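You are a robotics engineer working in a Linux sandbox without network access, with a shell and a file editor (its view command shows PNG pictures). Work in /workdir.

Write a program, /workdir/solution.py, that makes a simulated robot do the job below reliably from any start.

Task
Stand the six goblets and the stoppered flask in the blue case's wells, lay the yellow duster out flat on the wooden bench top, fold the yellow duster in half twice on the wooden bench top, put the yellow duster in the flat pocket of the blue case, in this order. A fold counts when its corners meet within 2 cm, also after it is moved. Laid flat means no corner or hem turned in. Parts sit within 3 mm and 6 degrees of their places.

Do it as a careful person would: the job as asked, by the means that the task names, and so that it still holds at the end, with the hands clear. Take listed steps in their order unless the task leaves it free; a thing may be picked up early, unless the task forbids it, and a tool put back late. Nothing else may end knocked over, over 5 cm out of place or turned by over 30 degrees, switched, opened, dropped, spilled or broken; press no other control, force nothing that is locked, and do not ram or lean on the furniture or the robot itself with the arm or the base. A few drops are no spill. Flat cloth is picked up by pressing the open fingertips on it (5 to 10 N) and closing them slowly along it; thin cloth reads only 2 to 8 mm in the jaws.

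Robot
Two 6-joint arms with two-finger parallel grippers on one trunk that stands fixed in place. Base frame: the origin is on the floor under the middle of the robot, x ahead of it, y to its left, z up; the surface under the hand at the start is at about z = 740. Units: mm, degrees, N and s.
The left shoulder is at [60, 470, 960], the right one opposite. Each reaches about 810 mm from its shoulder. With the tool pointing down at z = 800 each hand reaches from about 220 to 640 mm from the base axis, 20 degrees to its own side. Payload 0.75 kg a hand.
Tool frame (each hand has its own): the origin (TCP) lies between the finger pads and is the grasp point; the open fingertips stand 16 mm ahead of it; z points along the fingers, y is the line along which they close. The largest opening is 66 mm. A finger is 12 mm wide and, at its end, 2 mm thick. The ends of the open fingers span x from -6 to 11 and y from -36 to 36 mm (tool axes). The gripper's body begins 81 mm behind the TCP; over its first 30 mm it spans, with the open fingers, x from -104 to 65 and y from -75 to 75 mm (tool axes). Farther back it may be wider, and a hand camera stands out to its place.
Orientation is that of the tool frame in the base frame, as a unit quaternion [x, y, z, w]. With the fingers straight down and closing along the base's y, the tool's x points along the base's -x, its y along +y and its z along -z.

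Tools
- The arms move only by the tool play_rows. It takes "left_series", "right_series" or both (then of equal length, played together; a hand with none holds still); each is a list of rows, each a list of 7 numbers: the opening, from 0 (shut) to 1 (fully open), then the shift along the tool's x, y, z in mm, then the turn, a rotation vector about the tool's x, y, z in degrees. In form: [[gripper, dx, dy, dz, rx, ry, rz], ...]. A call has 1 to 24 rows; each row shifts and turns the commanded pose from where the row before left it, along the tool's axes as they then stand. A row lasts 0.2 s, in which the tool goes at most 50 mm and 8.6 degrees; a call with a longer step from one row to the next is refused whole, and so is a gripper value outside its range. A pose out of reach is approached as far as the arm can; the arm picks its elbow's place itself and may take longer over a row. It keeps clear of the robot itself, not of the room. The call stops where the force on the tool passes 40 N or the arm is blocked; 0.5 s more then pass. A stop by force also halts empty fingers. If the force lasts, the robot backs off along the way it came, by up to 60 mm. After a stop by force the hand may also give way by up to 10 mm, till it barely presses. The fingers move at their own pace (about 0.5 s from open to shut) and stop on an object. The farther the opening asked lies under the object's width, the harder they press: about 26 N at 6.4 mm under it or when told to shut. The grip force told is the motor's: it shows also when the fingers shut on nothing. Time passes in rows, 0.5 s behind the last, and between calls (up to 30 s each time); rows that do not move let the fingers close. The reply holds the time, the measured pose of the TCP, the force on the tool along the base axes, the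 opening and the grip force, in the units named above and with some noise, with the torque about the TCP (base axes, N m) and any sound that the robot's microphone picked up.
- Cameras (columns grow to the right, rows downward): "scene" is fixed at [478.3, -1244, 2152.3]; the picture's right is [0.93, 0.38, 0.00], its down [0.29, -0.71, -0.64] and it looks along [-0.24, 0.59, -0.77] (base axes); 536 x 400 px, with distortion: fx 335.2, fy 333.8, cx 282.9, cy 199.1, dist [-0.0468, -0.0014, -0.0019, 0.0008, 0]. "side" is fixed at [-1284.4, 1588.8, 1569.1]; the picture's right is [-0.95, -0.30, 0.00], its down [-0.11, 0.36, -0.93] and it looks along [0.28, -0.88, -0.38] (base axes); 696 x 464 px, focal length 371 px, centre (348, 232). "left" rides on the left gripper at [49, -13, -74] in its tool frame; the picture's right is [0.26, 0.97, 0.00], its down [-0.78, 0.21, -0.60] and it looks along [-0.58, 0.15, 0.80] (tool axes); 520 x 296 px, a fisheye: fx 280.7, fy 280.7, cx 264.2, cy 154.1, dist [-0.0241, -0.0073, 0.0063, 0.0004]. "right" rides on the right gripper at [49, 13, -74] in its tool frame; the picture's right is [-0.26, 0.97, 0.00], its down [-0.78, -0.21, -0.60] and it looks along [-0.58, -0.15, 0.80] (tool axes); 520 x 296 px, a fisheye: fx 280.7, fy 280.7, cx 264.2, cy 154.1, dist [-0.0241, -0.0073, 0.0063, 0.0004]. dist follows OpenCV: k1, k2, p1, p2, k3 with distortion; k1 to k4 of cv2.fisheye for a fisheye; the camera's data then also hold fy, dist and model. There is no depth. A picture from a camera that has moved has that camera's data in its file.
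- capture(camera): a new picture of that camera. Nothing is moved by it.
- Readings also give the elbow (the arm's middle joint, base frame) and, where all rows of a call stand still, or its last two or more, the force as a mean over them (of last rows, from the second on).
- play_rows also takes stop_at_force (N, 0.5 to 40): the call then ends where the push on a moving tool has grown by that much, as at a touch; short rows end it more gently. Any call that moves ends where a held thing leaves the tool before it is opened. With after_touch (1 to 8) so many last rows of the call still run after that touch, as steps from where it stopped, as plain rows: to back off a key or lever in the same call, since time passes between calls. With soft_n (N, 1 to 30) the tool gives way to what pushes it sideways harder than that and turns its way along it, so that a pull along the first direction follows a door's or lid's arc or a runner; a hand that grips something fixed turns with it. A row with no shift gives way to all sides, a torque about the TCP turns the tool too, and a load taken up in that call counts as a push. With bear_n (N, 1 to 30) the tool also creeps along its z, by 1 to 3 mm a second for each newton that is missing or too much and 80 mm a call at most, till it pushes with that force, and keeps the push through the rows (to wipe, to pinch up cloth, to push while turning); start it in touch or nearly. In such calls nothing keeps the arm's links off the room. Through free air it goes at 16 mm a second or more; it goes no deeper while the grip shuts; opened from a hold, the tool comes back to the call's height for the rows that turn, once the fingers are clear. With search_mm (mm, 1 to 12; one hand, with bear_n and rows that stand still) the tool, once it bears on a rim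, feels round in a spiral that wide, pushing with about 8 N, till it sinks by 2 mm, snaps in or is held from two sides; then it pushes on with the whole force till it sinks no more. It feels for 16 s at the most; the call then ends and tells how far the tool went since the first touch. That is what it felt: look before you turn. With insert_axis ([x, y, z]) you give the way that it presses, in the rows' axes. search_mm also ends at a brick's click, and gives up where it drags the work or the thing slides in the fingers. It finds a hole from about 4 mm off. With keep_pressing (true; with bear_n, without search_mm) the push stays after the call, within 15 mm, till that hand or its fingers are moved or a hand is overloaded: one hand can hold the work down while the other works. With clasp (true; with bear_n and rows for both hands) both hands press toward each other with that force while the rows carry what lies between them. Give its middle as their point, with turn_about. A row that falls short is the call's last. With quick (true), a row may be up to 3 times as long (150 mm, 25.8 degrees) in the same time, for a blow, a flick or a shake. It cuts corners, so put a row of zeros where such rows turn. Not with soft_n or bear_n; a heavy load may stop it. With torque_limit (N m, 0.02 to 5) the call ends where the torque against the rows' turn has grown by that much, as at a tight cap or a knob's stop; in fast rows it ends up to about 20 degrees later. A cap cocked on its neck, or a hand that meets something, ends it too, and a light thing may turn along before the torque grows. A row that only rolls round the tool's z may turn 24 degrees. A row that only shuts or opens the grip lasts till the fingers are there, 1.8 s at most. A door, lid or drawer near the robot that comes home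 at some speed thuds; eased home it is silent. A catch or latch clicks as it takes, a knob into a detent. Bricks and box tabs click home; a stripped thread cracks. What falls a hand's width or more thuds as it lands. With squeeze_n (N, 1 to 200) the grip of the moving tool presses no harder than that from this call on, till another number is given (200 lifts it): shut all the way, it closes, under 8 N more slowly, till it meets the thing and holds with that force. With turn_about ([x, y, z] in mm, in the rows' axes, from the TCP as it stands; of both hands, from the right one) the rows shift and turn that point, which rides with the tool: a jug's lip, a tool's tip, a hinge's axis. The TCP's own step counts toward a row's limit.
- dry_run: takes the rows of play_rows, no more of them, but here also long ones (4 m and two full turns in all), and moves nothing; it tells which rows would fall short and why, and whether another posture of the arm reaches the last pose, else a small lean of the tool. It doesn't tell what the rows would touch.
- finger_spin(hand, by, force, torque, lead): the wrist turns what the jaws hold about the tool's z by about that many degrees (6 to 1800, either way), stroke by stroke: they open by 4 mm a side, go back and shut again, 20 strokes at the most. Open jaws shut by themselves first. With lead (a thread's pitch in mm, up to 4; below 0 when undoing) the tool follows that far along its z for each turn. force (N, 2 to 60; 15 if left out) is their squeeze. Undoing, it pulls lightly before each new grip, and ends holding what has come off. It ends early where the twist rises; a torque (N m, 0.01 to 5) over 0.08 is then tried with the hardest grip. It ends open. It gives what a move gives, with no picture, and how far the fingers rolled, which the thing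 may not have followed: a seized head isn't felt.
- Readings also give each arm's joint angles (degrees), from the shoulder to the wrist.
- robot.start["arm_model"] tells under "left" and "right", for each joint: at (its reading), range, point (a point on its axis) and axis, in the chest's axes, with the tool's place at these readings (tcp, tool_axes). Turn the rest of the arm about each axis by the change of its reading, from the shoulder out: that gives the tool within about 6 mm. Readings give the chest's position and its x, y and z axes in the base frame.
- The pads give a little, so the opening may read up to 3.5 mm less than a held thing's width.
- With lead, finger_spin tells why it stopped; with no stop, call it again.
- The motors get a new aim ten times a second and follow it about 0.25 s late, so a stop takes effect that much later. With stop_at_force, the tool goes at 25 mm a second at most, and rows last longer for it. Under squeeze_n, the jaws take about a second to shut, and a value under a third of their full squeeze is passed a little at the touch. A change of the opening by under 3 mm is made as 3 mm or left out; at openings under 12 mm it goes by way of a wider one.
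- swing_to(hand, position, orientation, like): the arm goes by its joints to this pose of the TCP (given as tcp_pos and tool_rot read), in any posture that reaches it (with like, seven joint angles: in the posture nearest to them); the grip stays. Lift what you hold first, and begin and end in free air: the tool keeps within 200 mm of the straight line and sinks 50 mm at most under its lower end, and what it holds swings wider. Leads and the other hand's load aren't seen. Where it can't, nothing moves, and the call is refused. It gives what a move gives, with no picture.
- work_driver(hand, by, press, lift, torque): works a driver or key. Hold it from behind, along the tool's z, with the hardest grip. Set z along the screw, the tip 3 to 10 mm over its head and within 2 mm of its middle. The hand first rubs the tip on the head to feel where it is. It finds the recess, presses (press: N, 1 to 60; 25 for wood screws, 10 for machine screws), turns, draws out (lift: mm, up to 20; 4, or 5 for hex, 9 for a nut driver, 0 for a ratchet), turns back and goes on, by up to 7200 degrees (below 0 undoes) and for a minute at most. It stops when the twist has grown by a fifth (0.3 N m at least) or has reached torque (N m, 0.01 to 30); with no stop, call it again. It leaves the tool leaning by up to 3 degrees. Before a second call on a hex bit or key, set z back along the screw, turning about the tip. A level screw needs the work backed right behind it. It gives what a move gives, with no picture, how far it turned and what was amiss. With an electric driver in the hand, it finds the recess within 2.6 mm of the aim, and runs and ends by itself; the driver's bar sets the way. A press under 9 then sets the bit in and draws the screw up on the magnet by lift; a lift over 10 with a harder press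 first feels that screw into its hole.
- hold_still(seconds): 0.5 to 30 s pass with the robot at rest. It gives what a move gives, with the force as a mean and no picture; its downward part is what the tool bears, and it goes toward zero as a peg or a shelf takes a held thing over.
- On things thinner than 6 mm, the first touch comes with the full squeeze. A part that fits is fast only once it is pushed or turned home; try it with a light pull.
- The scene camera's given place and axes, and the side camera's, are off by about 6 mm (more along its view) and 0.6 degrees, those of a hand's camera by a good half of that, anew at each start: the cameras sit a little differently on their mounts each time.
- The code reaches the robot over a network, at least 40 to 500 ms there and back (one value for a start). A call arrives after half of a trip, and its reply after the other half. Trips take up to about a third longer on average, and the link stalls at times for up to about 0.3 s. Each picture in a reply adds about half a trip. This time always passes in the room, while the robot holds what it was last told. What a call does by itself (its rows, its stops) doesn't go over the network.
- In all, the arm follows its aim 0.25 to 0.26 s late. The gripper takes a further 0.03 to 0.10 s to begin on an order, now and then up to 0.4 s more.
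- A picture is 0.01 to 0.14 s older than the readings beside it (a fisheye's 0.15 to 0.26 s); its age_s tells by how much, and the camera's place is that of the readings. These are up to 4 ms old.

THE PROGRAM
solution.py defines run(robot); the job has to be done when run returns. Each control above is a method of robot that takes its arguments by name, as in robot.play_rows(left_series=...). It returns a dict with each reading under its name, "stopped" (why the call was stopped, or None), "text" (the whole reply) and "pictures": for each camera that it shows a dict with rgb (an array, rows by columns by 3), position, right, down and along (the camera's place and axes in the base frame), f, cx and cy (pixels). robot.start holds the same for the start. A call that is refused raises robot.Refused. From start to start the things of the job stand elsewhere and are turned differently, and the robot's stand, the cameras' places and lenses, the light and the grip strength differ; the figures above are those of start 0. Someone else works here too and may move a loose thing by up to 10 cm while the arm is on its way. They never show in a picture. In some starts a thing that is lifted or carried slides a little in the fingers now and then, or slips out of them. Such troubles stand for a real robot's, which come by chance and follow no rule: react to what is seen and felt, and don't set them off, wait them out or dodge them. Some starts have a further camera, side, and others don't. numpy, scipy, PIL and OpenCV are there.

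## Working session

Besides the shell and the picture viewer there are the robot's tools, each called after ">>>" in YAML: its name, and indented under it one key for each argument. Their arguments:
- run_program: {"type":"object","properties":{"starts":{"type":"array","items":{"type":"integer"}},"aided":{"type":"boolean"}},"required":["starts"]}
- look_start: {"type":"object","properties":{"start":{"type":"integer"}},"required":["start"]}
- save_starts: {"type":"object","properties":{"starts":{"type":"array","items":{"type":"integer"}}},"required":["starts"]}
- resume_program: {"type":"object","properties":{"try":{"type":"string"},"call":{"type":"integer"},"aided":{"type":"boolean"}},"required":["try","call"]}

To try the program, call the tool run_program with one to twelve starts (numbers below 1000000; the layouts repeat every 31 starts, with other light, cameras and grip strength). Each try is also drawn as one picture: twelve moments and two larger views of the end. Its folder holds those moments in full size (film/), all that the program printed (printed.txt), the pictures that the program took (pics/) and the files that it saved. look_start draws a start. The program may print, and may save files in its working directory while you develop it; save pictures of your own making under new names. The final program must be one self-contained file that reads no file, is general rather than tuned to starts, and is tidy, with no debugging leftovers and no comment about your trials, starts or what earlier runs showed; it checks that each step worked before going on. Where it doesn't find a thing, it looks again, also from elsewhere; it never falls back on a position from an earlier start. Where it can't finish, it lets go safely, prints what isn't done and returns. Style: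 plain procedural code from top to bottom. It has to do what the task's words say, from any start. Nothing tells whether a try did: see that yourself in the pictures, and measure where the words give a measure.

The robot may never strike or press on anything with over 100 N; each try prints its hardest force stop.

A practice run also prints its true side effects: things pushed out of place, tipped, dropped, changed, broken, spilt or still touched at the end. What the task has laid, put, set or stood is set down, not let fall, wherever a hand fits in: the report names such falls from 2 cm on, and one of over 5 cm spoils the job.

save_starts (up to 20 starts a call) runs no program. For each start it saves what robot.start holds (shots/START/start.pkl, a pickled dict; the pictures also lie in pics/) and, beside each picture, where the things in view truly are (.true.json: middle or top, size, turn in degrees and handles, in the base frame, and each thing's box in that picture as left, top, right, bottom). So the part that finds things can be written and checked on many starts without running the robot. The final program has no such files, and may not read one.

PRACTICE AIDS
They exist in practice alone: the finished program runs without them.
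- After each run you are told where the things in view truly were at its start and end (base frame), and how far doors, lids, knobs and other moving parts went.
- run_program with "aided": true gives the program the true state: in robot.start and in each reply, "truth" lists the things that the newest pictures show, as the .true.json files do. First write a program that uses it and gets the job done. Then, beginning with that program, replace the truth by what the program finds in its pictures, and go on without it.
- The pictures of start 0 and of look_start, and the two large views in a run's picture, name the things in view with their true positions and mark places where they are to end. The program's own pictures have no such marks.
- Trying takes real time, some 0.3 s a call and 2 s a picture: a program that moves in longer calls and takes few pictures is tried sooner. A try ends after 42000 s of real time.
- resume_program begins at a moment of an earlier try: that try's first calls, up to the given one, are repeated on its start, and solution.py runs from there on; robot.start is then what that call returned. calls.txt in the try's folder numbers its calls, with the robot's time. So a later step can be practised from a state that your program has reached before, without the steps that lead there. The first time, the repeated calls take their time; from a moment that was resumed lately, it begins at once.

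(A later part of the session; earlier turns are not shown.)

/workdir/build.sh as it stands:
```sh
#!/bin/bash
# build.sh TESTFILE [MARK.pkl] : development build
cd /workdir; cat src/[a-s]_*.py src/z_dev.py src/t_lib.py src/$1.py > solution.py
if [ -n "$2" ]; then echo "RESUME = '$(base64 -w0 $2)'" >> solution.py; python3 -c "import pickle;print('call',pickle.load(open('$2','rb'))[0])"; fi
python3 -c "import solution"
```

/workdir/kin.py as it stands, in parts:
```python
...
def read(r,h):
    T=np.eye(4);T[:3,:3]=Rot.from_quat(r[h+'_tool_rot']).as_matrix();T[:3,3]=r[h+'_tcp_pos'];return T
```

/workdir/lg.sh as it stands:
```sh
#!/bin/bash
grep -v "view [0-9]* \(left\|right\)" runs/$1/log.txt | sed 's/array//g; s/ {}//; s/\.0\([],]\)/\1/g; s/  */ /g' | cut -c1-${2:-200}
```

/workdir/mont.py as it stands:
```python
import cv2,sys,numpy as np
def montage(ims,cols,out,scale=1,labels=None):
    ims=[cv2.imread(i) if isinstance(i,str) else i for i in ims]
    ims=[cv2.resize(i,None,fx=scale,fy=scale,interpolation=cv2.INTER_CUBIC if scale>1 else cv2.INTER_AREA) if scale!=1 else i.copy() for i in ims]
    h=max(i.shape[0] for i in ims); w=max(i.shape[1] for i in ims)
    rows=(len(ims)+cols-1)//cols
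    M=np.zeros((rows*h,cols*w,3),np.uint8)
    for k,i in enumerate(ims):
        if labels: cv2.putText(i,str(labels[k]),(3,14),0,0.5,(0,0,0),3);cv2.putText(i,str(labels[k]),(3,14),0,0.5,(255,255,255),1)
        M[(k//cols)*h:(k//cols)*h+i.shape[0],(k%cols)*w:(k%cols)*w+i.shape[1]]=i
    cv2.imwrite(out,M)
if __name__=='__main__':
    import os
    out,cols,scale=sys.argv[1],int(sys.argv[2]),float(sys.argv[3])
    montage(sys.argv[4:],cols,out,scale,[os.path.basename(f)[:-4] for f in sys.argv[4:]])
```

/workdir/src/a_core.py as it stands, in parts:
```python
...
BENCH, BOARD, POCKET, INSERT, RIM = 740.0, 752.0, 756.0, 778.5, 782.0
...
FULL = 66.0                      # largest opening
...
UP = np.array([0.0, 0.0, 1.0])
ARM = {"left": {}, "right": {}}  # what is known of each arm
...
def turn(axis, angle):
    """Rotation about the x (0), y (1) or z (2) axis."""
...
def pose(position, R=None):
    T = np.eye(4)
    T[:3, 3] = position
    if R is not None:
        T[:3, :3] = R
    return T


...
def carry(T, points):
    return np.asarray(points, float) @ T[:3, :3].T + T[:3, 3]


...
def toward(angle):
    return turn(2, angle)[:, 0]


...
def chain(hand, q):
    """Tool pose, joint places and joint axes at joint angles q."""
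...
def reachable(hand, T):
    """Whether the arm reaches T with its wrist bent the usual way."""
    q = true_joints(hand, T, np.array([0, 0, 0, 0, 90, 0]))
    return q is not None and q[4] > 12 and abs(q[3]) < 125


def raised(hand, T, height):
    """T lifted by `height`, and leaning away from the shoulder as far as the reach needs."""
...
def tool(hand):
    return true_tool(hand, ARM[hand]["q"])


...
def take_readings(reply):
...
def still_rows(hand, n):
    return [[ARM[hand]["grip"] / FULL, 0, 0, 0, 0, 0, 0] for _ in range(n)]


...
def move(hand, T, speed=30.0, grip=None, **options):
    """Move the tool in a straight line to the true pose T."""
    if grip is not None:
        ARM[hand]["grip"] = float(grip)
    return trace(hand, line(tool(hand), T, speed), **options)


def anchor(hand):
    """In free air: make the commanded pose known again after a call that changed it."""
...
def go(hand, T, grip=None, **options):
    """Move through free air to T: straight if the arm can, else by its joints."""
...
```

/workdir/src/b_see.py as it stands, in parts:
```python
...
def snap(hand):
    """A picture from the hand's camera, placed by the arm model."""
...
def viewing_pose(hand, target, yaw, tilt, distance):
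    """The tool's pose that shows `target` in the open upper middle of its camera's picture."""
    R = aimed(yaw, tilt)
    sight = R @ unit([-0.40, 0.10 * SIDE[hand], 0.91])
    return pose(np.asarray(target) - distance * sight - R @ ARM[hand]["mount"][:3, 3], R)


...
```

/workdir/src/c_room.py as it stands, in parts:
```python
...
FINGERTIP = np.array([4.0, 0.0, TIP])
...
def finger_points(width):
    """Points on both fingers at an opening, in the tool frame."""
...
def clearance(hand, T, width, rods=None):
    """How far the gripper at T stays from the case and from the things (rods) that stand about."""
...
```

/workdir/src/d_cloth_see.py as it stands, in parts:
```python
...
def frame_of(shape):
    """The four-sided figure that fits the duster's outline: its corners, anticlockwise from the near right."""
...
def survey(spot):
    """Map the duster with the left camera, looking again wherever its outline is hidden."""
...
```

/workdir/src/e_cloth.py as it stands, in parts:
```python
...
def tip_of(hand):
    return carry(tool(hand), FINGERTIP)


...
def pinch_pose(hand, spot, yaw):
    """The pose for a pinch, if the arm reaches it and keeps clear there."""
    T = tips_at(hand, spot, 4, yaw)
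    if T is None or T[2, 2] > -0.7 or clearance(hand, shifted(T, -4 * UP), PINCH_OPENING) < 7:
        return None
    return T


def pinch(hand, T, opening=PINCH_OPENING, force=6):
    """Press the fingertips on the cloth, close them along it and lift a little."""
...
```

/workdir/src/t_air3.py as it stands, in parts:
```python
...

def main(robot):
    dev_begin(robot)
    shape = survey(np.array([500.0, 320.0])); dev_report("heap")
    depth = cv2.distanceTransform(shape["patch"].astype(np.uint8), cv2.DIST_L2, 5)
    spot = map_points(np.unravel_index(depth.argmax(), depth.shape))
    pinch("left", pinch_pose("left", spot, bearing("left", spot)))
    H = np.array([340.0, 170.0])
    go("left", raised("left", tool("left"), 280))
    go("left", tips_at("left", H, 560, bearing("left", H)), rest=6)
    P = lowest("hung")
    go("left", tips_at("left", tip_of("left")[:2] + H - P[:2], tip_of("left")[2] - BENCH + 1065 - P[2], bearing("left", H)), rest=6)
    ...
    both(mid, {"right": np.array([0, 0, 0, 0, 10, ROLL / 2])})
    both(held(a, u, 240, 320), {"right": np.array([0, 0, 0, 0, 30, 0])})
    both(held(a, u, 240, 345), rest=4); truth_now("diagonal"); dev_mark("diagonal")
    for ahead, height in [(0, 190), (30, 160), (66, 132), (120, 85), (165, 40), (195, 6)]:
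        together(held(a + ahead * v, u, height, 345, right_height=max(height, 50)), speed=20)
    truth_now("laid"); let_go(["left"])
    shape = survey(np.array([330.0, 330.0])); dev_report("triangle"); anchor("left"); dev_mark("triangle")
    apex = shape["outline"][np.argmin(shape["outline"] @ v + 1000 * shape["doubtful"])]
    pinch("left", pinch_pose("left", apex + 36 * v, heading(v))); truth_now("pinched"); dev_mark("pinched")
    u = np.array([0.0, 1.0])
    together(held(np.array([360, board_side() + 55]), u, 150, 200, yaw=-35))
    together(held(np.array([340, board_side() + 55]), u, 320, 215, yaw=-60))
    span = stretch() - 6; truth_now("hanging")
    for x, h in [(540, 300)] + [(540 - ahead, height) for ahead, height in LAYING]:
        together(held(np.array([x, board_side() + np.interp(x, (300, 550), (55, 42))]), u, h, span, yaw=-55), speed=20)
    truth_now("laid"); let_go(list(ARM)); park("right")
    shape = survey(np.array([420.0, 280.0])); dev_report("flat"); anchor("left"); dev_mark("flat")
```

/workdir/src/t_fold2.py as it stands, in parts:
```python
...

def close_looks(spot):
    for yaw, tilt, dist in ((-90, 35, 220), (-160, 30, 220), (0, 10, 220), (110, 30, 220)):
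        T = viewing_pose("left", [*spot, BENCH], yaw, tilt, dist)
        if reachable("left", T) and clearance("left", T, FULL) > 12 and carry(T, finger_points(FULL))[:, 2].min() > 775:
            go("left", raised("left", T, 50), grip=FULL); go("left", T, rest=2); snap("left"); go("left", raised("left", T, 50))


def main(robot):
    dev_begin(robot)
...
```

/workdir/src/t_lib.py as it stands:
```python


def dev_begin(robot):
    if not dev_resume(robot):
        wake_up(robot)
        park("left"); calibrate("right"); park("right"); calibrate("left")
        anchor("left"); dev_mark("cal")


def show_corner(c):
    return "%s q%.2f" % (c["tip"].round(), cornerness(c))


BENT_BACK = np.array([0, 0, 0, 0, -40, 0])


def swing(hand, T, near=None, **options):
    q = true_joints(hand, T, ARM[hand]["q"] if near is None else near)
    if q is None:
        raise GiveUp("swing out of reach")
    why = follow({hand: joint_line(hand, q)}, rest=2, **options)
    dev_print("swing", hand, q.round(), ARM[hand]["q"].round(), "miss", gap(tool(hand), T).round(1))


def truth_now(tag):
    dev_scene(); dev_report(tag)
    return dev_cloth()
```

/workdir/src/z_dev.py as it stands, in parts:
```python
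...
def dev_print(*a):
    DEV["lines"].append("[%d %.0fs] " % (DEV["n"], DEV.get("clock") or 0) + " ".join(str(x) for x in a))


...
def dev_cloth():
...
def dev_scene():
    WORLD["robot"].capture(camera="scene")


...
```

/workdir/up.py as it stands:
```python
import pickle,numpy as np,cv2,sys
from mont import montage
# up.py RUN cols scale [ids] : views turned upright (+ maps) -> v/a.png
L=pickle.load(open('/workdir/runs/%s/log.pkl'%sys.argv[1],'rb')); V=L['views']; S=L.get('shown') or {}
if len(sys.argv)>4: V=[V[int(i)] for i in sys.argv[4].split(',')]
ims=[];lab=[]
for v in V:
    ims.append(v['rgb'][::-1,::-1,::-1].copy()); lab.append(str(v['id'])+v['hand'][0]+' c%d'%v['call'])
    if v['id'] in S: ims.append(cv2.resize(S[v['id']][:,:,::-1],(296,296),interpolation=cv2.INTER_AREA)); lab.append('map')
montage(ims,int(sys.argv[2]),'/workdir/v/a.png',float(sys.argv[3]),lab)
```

View /workdir/v/a.png

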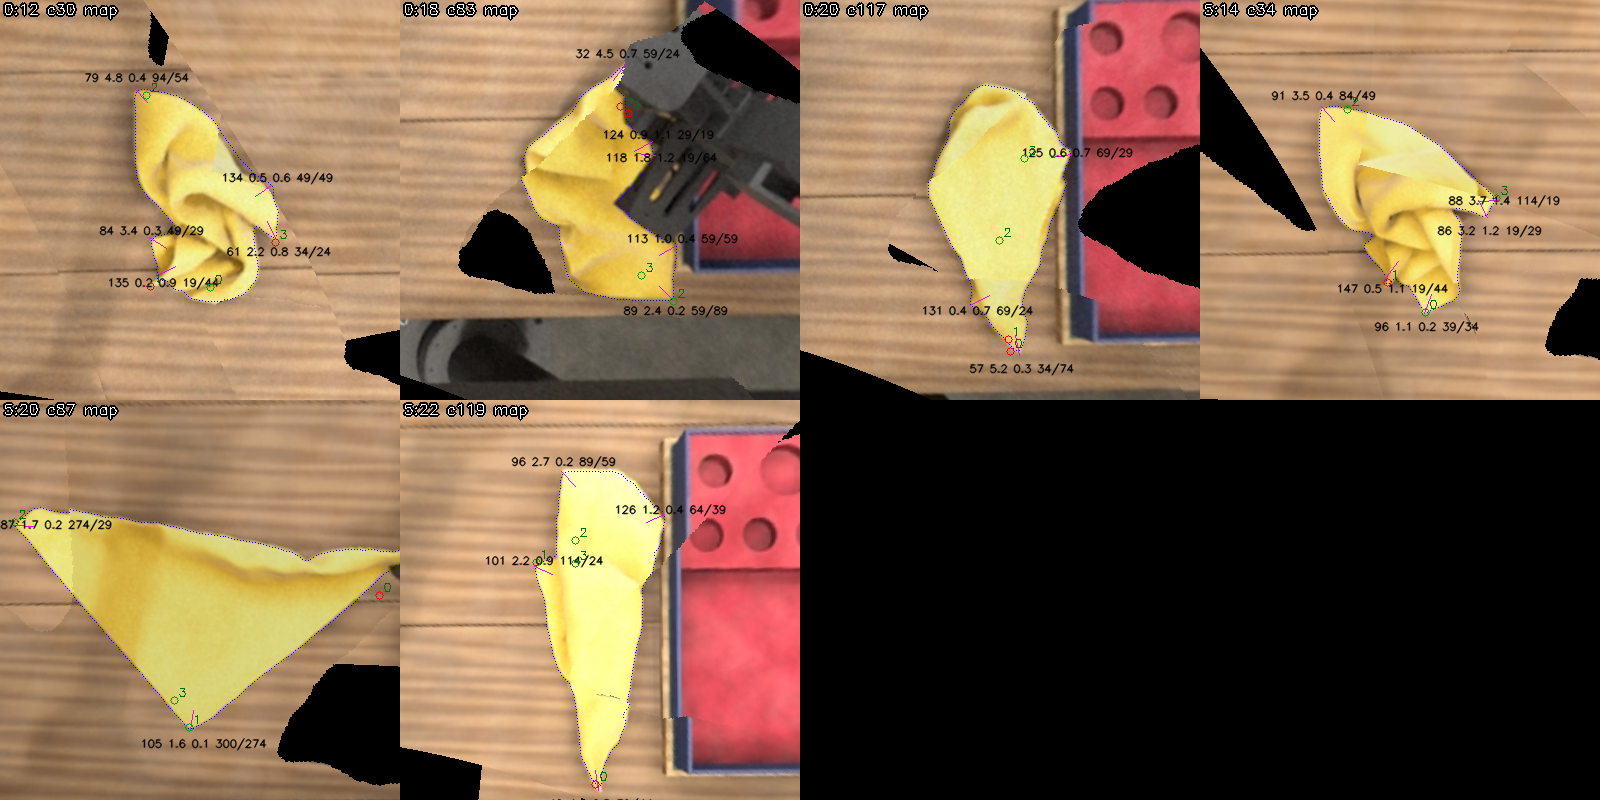

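```bash
cd /workdir
python3 - <<'EOF'
s=open('/workdir/src/t_air3.py').read()
a=s.index('    shape = survey(np.array([500.0'); b=s.index('    pinch("left", pinch_pose("left", apex + 36')
s=s[:a]+'    v = toward(-10)[:2]; apex = np.array([298.0, 323.0])\n'+s[b:].replace('apex + 36 * v','apex + 62 * v + [0, 12]')
s+='''    close_looks(frame_of(shape)[0]); close_looks(frame_of(shape)[3])
'''
s=s.replace('def main(','''def close_looks(spot):
    for yaw, tilt, dist in ((-90, 30, 200), (-20, 10, 200)):
        T = viewing_pose("left", [*spot, BENCH], yaw, tilt, dist)
        if reachable("left", T) and clearance("left", T, FULL) > 12 and carry(T, finger_points(FULL))[:, 2].min() > 775:
            go("left", raised("left", T, 50), grip=FULL); go("left", T, rest=2); snap("left"); go("left", raised("left", T, 50))


def main(''')
open('/workdir/src/t_air4.py','w').write(s)
EOF
./build.sh t_air4 runs/028_start5/mark_triangle.pkl
```

```text
call 87
```

>>> resume_program:
  try: "028_start5"
  call: 87
  aided: true

```text
start 5: the program ran to its end; ended at 223 s after 48 calls; force stops 0; side effects: none; picture: runs/029_start5/film.png
truly, at the start (base frame, mm): small goblet middle [320.0, -175.0, 782.0], turned -90.0 degrees; small goblet middle [544.0, -304.0, 782.0], turned 91.0 degrees; small goblet middle [402.0, -183.0, 782.0], turned 148.0 degrees; small goblet middle [356.0, -273.0, 782.0], turned -117.0 degrees; small goblet middle [473.0, -201.0, 782.0], turned 78.0 degrees; small goblet middle [460.0, -260.0, 782.0], turned -90.0 degrees; engraved flask middle [555.0, -175.0, 805.0], turned -90.0 degrees; flask stopper middle [523.0, -251.0, 771.0], turned -90.0 degrees; yellow duster middle [470.0, 350.0, 756.0], its own corners [[368.0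, 333.0, 741.0], [398.0, 370.0, 766.0], [571.0, 409.0, 741.0], [481.0, 261.0, 741.0]], 28% lying open; wooden bench top top [630.0, 110.0, 740.0], turned 90.0 degrees; flat pocket of the blue case top [385.0, -17.0, 756.0], turned 90.0 degrees; goblet set board middle [445.0, -110.0, 753.0], turned -90.0 degrees; blue presentation case middle [445.0, -17.0, 767.0], turned -90.0 degrees
truly, at the end (base frame, mm): small goblet middle [320.0, -175.0, 782.0], turned -90.0 degrees; small goblet middle [544.0, -304.0, 782.0], turned 91.0 degrees; small goblet middle [402.0, -183.0, 782.0], turned 148.0 degrees; small goblet middle [356.0, -273.0, 782.0], turned -117.0 degrees; small goblet middle [473.0, -201.0, 782.0], turned 78.0 degrees; small goblet middle [460.0, -260.0, 782.0], turned -90.0 degrees; engraved flask middle [555.0, -175.0, 805.0], turned -90.0 degrees; flask stopper middle [523.0, -251.0, 771.0], turned -90.0 degrees; yellow duster middle [459.0, 149.0, 750.0], its own corners [[264.0, 170.0, 747.0], [511.0, 209.0, 741.0], [503.0, 157.0, 741.0], [511.0, 167.0, 742.0]], 30% lying open; wooden bench top top [630.0, 110.0, 740.0], turned 90.0 degrees; flat pocket of the blue case top [385.0, -17.0, 756.0], turned 90.0 degrees; blue presentation case middle [445.0, -17.0, 767.0], turned -90.0 degrees; goblet set board middle [445.0, -110.0, 753.0], turned -90.0 degrees
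```

```bash
cd /workdir && ./lg.sh 029_start5 200 | grep -v "swing"; python3 up.py 029_start5 4 0.95
```

```text
[91 142s] pinch left [359. 324. 744.] yaw -10 tilt 0 down [-2. 0.1 -1.4 0. 0.4 -0.5] [-3. 1.1 10.4]
[92 152s] shut [ 0.2 -1.1 -1.4 -0.4 -0.2 -0.1] width 0.0
[95 154s] pinched open 0.51 top 812.0 corners [[430, 133, 809], [295, 308, 741], [471, 501, 741], [319, 326, 741]] sides [231, 262, 232, 233]
[95 154s] MARK pinched call 95
[98 162s] stretch [ 0.8 30.5 3.2] span 243 [(0, ([ 7.7, -3. , 2.5])), (1.6, ([ 2.2, 4.1, -4.6]))]
[99 166s] stretch [-1. 31.3 -1. ] span 274 [(0, ([ 8.8, -2.3, 3.5])), (1.6, ([ 2.9, 5.7, -3. ]))]
[100 170s] stretch [-2.1 31.2 -1.4] span 306 [(0, ([ 8.6, -1.5, 3.5])), (1.6, ([ 3.1, 6.4, -2. ]))]
[103 172s] hanging open 0.09 top 1093.0 corners [[333, 138, 1088], [363, 229, 842], [393, 196, 741], [333, 204, 838]] sides [264, 111, 114, 259]
[112 186s] laid open 0.3 top 774.0 corners [[287, 140, 770], [507, 212, 741], [499, 160, 741], [507, 170, 742]] sides [234, 53, 13, 225]
[119 200s] map view 1 n 2 area 23164.0 open 0.3
[119 200s] flat open 0.3 top 774.0 corners [[260, 172, 747], [507, 212, 741], [499, 160, 741], [507, 170, 742]] sides [250, 53, 13, 247]
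[119 200s] MARK flat call 119
[135 223s] real time 148
```

View /workdir/v/a.png

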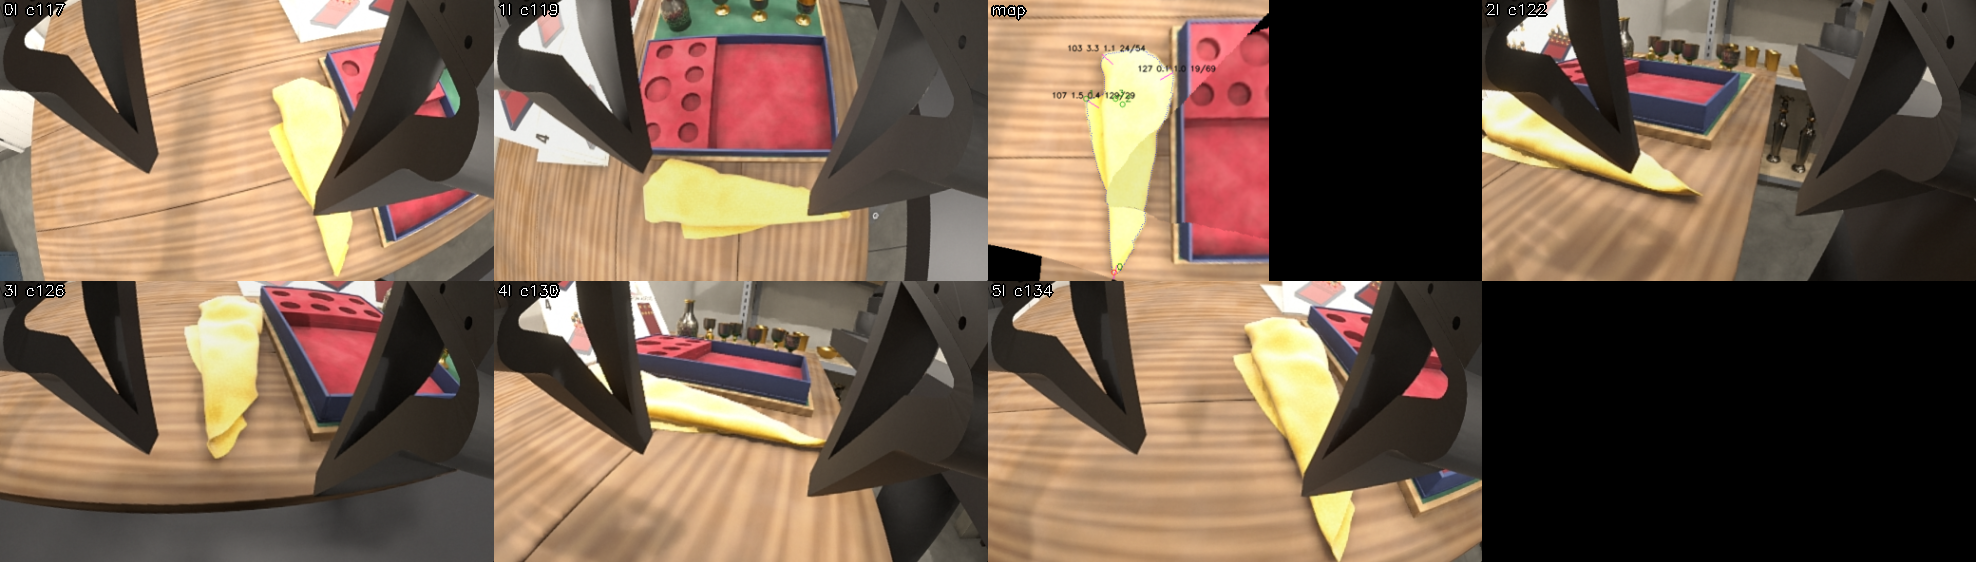

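```bash
cd /workdir
cat > src/t_roll.py <<'EOF'


def main(robot):
    dev_begin(robot)
    hand = "left"
    for force, opening, rolls in ((6, 36, (0, -0.7, 0.7, -1.5, 1.5, -3, 3)), (12, 36, (-1.5, 1.5, -3, 3))):
        for roll in rolls:
            dev_scene(); c = dev_cloth()
            spot = (c[1] + c[2])[:2] / 2 + [35, 0]
            T = pinch_pose(hand, spot, 0)
            T = pose(carry(T, FINGERTIP) - (T[:3, :3] @ turn(0, roll)) @ FINGERTIP, T[:3, :3] @ turn(0, roll))
            go(hand, raised(hand, T, 25), grip=opening); move(hand, T, speed=14)
            press = dict(bear_n=force, insert_axis=(T[:3, :3].T @ -UP).tolist())
            r = take_readings(robot.play_rows(left_series=still_rows(hand, 8), **press))
            t0 = tool(hand); z = tip_of(hand)[2]
            take_readings(robot.play_rows(left_series=[[w / FULL, 0.05 * (-1) ** k, 0, 0, 0, 0, 0] for k, w in enumerate((32, 28, 24, 20, 16, 16))], **press))
            w = ARM[hand]["width"]; t1 = tool(hand)
            dev_scene(); d = dev_cloth() - c
            take_readings(robot.play_rows(left_series=[[w / FULL, 0.05 * (-1) ** k, 0, 0, 0, 0, 0] for k, w in enumerate((20, 24, 28, 32, 36, 36))], **press))
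            ARM[hand].update(command=chain(hand, ARM[hand]["q"])[0], anchored=False)
            move(hand, raised(hand, T, 25), speed=12); anchor(hand)
            dev_print("F", force, "roll", roll, "got %.2f %.2f" % (np.degrees(t0[2, 1]), np.degrees(t1[2, 1])), "z %.2f" % (z - BENCH), "f", r["left_mean force"][2], "tq", r["left_torque"], "w", w, "moved y", d[1:3, 1].round())
EOF
./build.sh t_roll runs/019_start5/mark_flat.pkl
```

```text
call 179
```

>>> resume_program:
  try: "019_start5"
  call: 179
  aided: true

```text
start 5: the program ran to its end; ended at 468 s after 99 calls; force stops 0; side effects: none; picture: runs/030_start5/film.png
truly, at the start (base frame, mm): small goblet middle [320.0, -175.0, 782.0], turned -90.0 degrees; small goblet middle [544.0, -304.0, 782.0], turned 91.0 degrees; small goblet middle [402.0, -183.0, 782.0], turned 148.0 degrees; small goblet middle [356.0, -273.0, 782.0], turned -117.0 degrees; small goblet middle [473.0, -201.0, 782.0], turned 78.0 degrees; small goblet middle [460.0, -260.0, 782.0], turned -90.0 degrees; engraved flask middle [555.0, -175.0, 805.0], turned -90.0 degrees; flask stopper middle [523.0, -251.0, 771.0], turned -90.0 degrees; yellow duster middle [470.0, 350.0, 756.0], its own corners [[368.0, 333.0, 741.0], [398.0, 370.0, 766.0], [571.0, 409.0, 741.0], [481.0, 261.0, 741.0]], 28% lying open; wooden bench top top [630.0, 110.0, 740.0], turned 90.0 degrees; flat pocket of the blue case top [385.0, -17.0, 756.0], turned 90.0 degrees; goblet set board middle [445.0, -110.0, 753.0], turned -90.0 degrees; blue presentation case middle [445.0, -17.0, 767.0], turned -90.0 degrees
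truly, at the end (base frame, mm): small goblet middle [320.0, -175.0, 782.0], turned -90.0 degrees; small goblet middle [544.0, -304.0, 782.0], turned 91.0 degrees; small goblet middle [402.0, -183.0, 782.0], turned 148.0 degrees; small goblet middle [356.0, -273.0, 782.0], turned -117.0 degrees; small goblet middle [473.0, -201.0, 782.0], turned 78.0 degrees; small goblet middle [460.0, -260.0, 782.0], turned -90.0 degrees; engraved flask middle [555.0, -175.0, 805.0], turned -90.0 degrees; flask stopper middle [523.0, -251.0, 771.0], turned -90.0 degrees; yellow duster middle [411.0, 268.0, 743.0], its own corners [[527.0, 115.0, 745.0], [276.0, 178.0, 753.0], [278.0, 394.0, 741.0], [544.0, 389.0, 741.0]], 88% lying open; wooden bench top top [630.0, 110.0, 740.0], turned 90.0 degrees; flat pocket of the blue case top [385.0, -17.0, 756.0], turned 90.0 degrees; blue presentation case middle [445.0, -17.0, 767.0], turned -90.0 degrees; goblet set board middle [445.0, -110.0, 753.0], turned -90.0 degrees
```

```bash
cd /workdir && ./lg.sh 030_start5 200
```

```text
[188 341s] F 6 roll 0 got -0.34 -0.89 z 2.60 f 9.69 tq [0.22, 0.31, 0.04] w 15.9 moved y [ 3. -16.]
[197 357s] F 6 roll -0.7 got 0.91 0.44 z 2.64 f 10.09 tq [-0.09, 0.29, -0.05] w 14.4 moved y [ 6. -15.]
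[206 370s] F 6 roll 0.7 got -1.14 -1.04 z 2.89 f 10.7 tq [0.46, 0.32, -0.07] w 15.9 moved y [-1. -9.]
[215 382s] F 6 roll -1.5 got 1.22 1.21 z 2.67 f 10.37 tq [-0.03, 0.19, -0.05] w 15.0 moved y [ 8. -6.]
[224 394s] F 6 roll 1.5 got -1.59 -1.70 z 2.79 f 11.71 tq [0.55, 0.34, -0.07] w 16.4 moved y [ 10. -10.]
[233 406s] F 6 roll -3 got 2.78 3.01 z 3.17 f 10.78 tq [-0.13, 0.33, -0.02] w 13.8 moved y [8. 0.]
[242 419s] F 6 roll 3 got -3.04 -3.16 z 3.29 f 11.94 tq [0.49, 0.29, -0.06] w 16.2 moved y [ 5. -12.]
[251 431s] F 12 roll -1.5 got 1.43 0.97 z 2.84 f 15.88 tq [-0.16, 0.35, -0.15] w 13.8 moved y [ 6. -11.]
[260 443s] F 12 roll 1.5 got -1.82 -1.94 z 2.73 f 15.74 tq [0.55, 0.24, -0.07] w 14.6 moved y [ 0. -13.]
[269 455s] F 12 roll -3 got 2.67 2.44 z 3.27 f 14.87 tq [-0.21, 0.28, -0.01] w 15.5 moved y [ 11. -10.]
[278 468s] F 12 roll 3 got -3.52 -3.53 z 3.49 f 15.61 tq [0.49, 0.29, -0.05] w 14.6 moved y [ 0. -13.]
[278 468s] real time 255
```

```bash
cd /workdir && ls && wc -l src/*.py
```

```text
ba.py
build.sh
cal.pkl
crop.py
fit1.py
fit2.py
fit3.py
fric.py
fric2.py
geo.py
kin.py
lg.sh
mont.py
ortho.py
pics
prep.py
runs
shots
show.py
solution.py
src
start0
trk.py
up.py
v
  419 src/a_core.py
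  317 src/b_see.py
   69 src/c_room.py
  155 src/d_cloth_see.py
  302 src/e_cloth.py
   85 src/f_fold.py
   32 src/t_air1.py
   53 src/t_air2.py
   76 src/t_air3.py
   43 src/t_air4.py
    8 src/t_cloth1.py
   38 src/t_crease.py
   16 src/t_drag.py
   11 src/t_fold1.py
   28 src/t_fold2.py
   27 src/t_lib.py
   18 src/t_look.py
   12 src/t_measure.py
   22 src/t_roll.py
   35 src/x0.py
  129 src/z_dev.py
 1895 total
```

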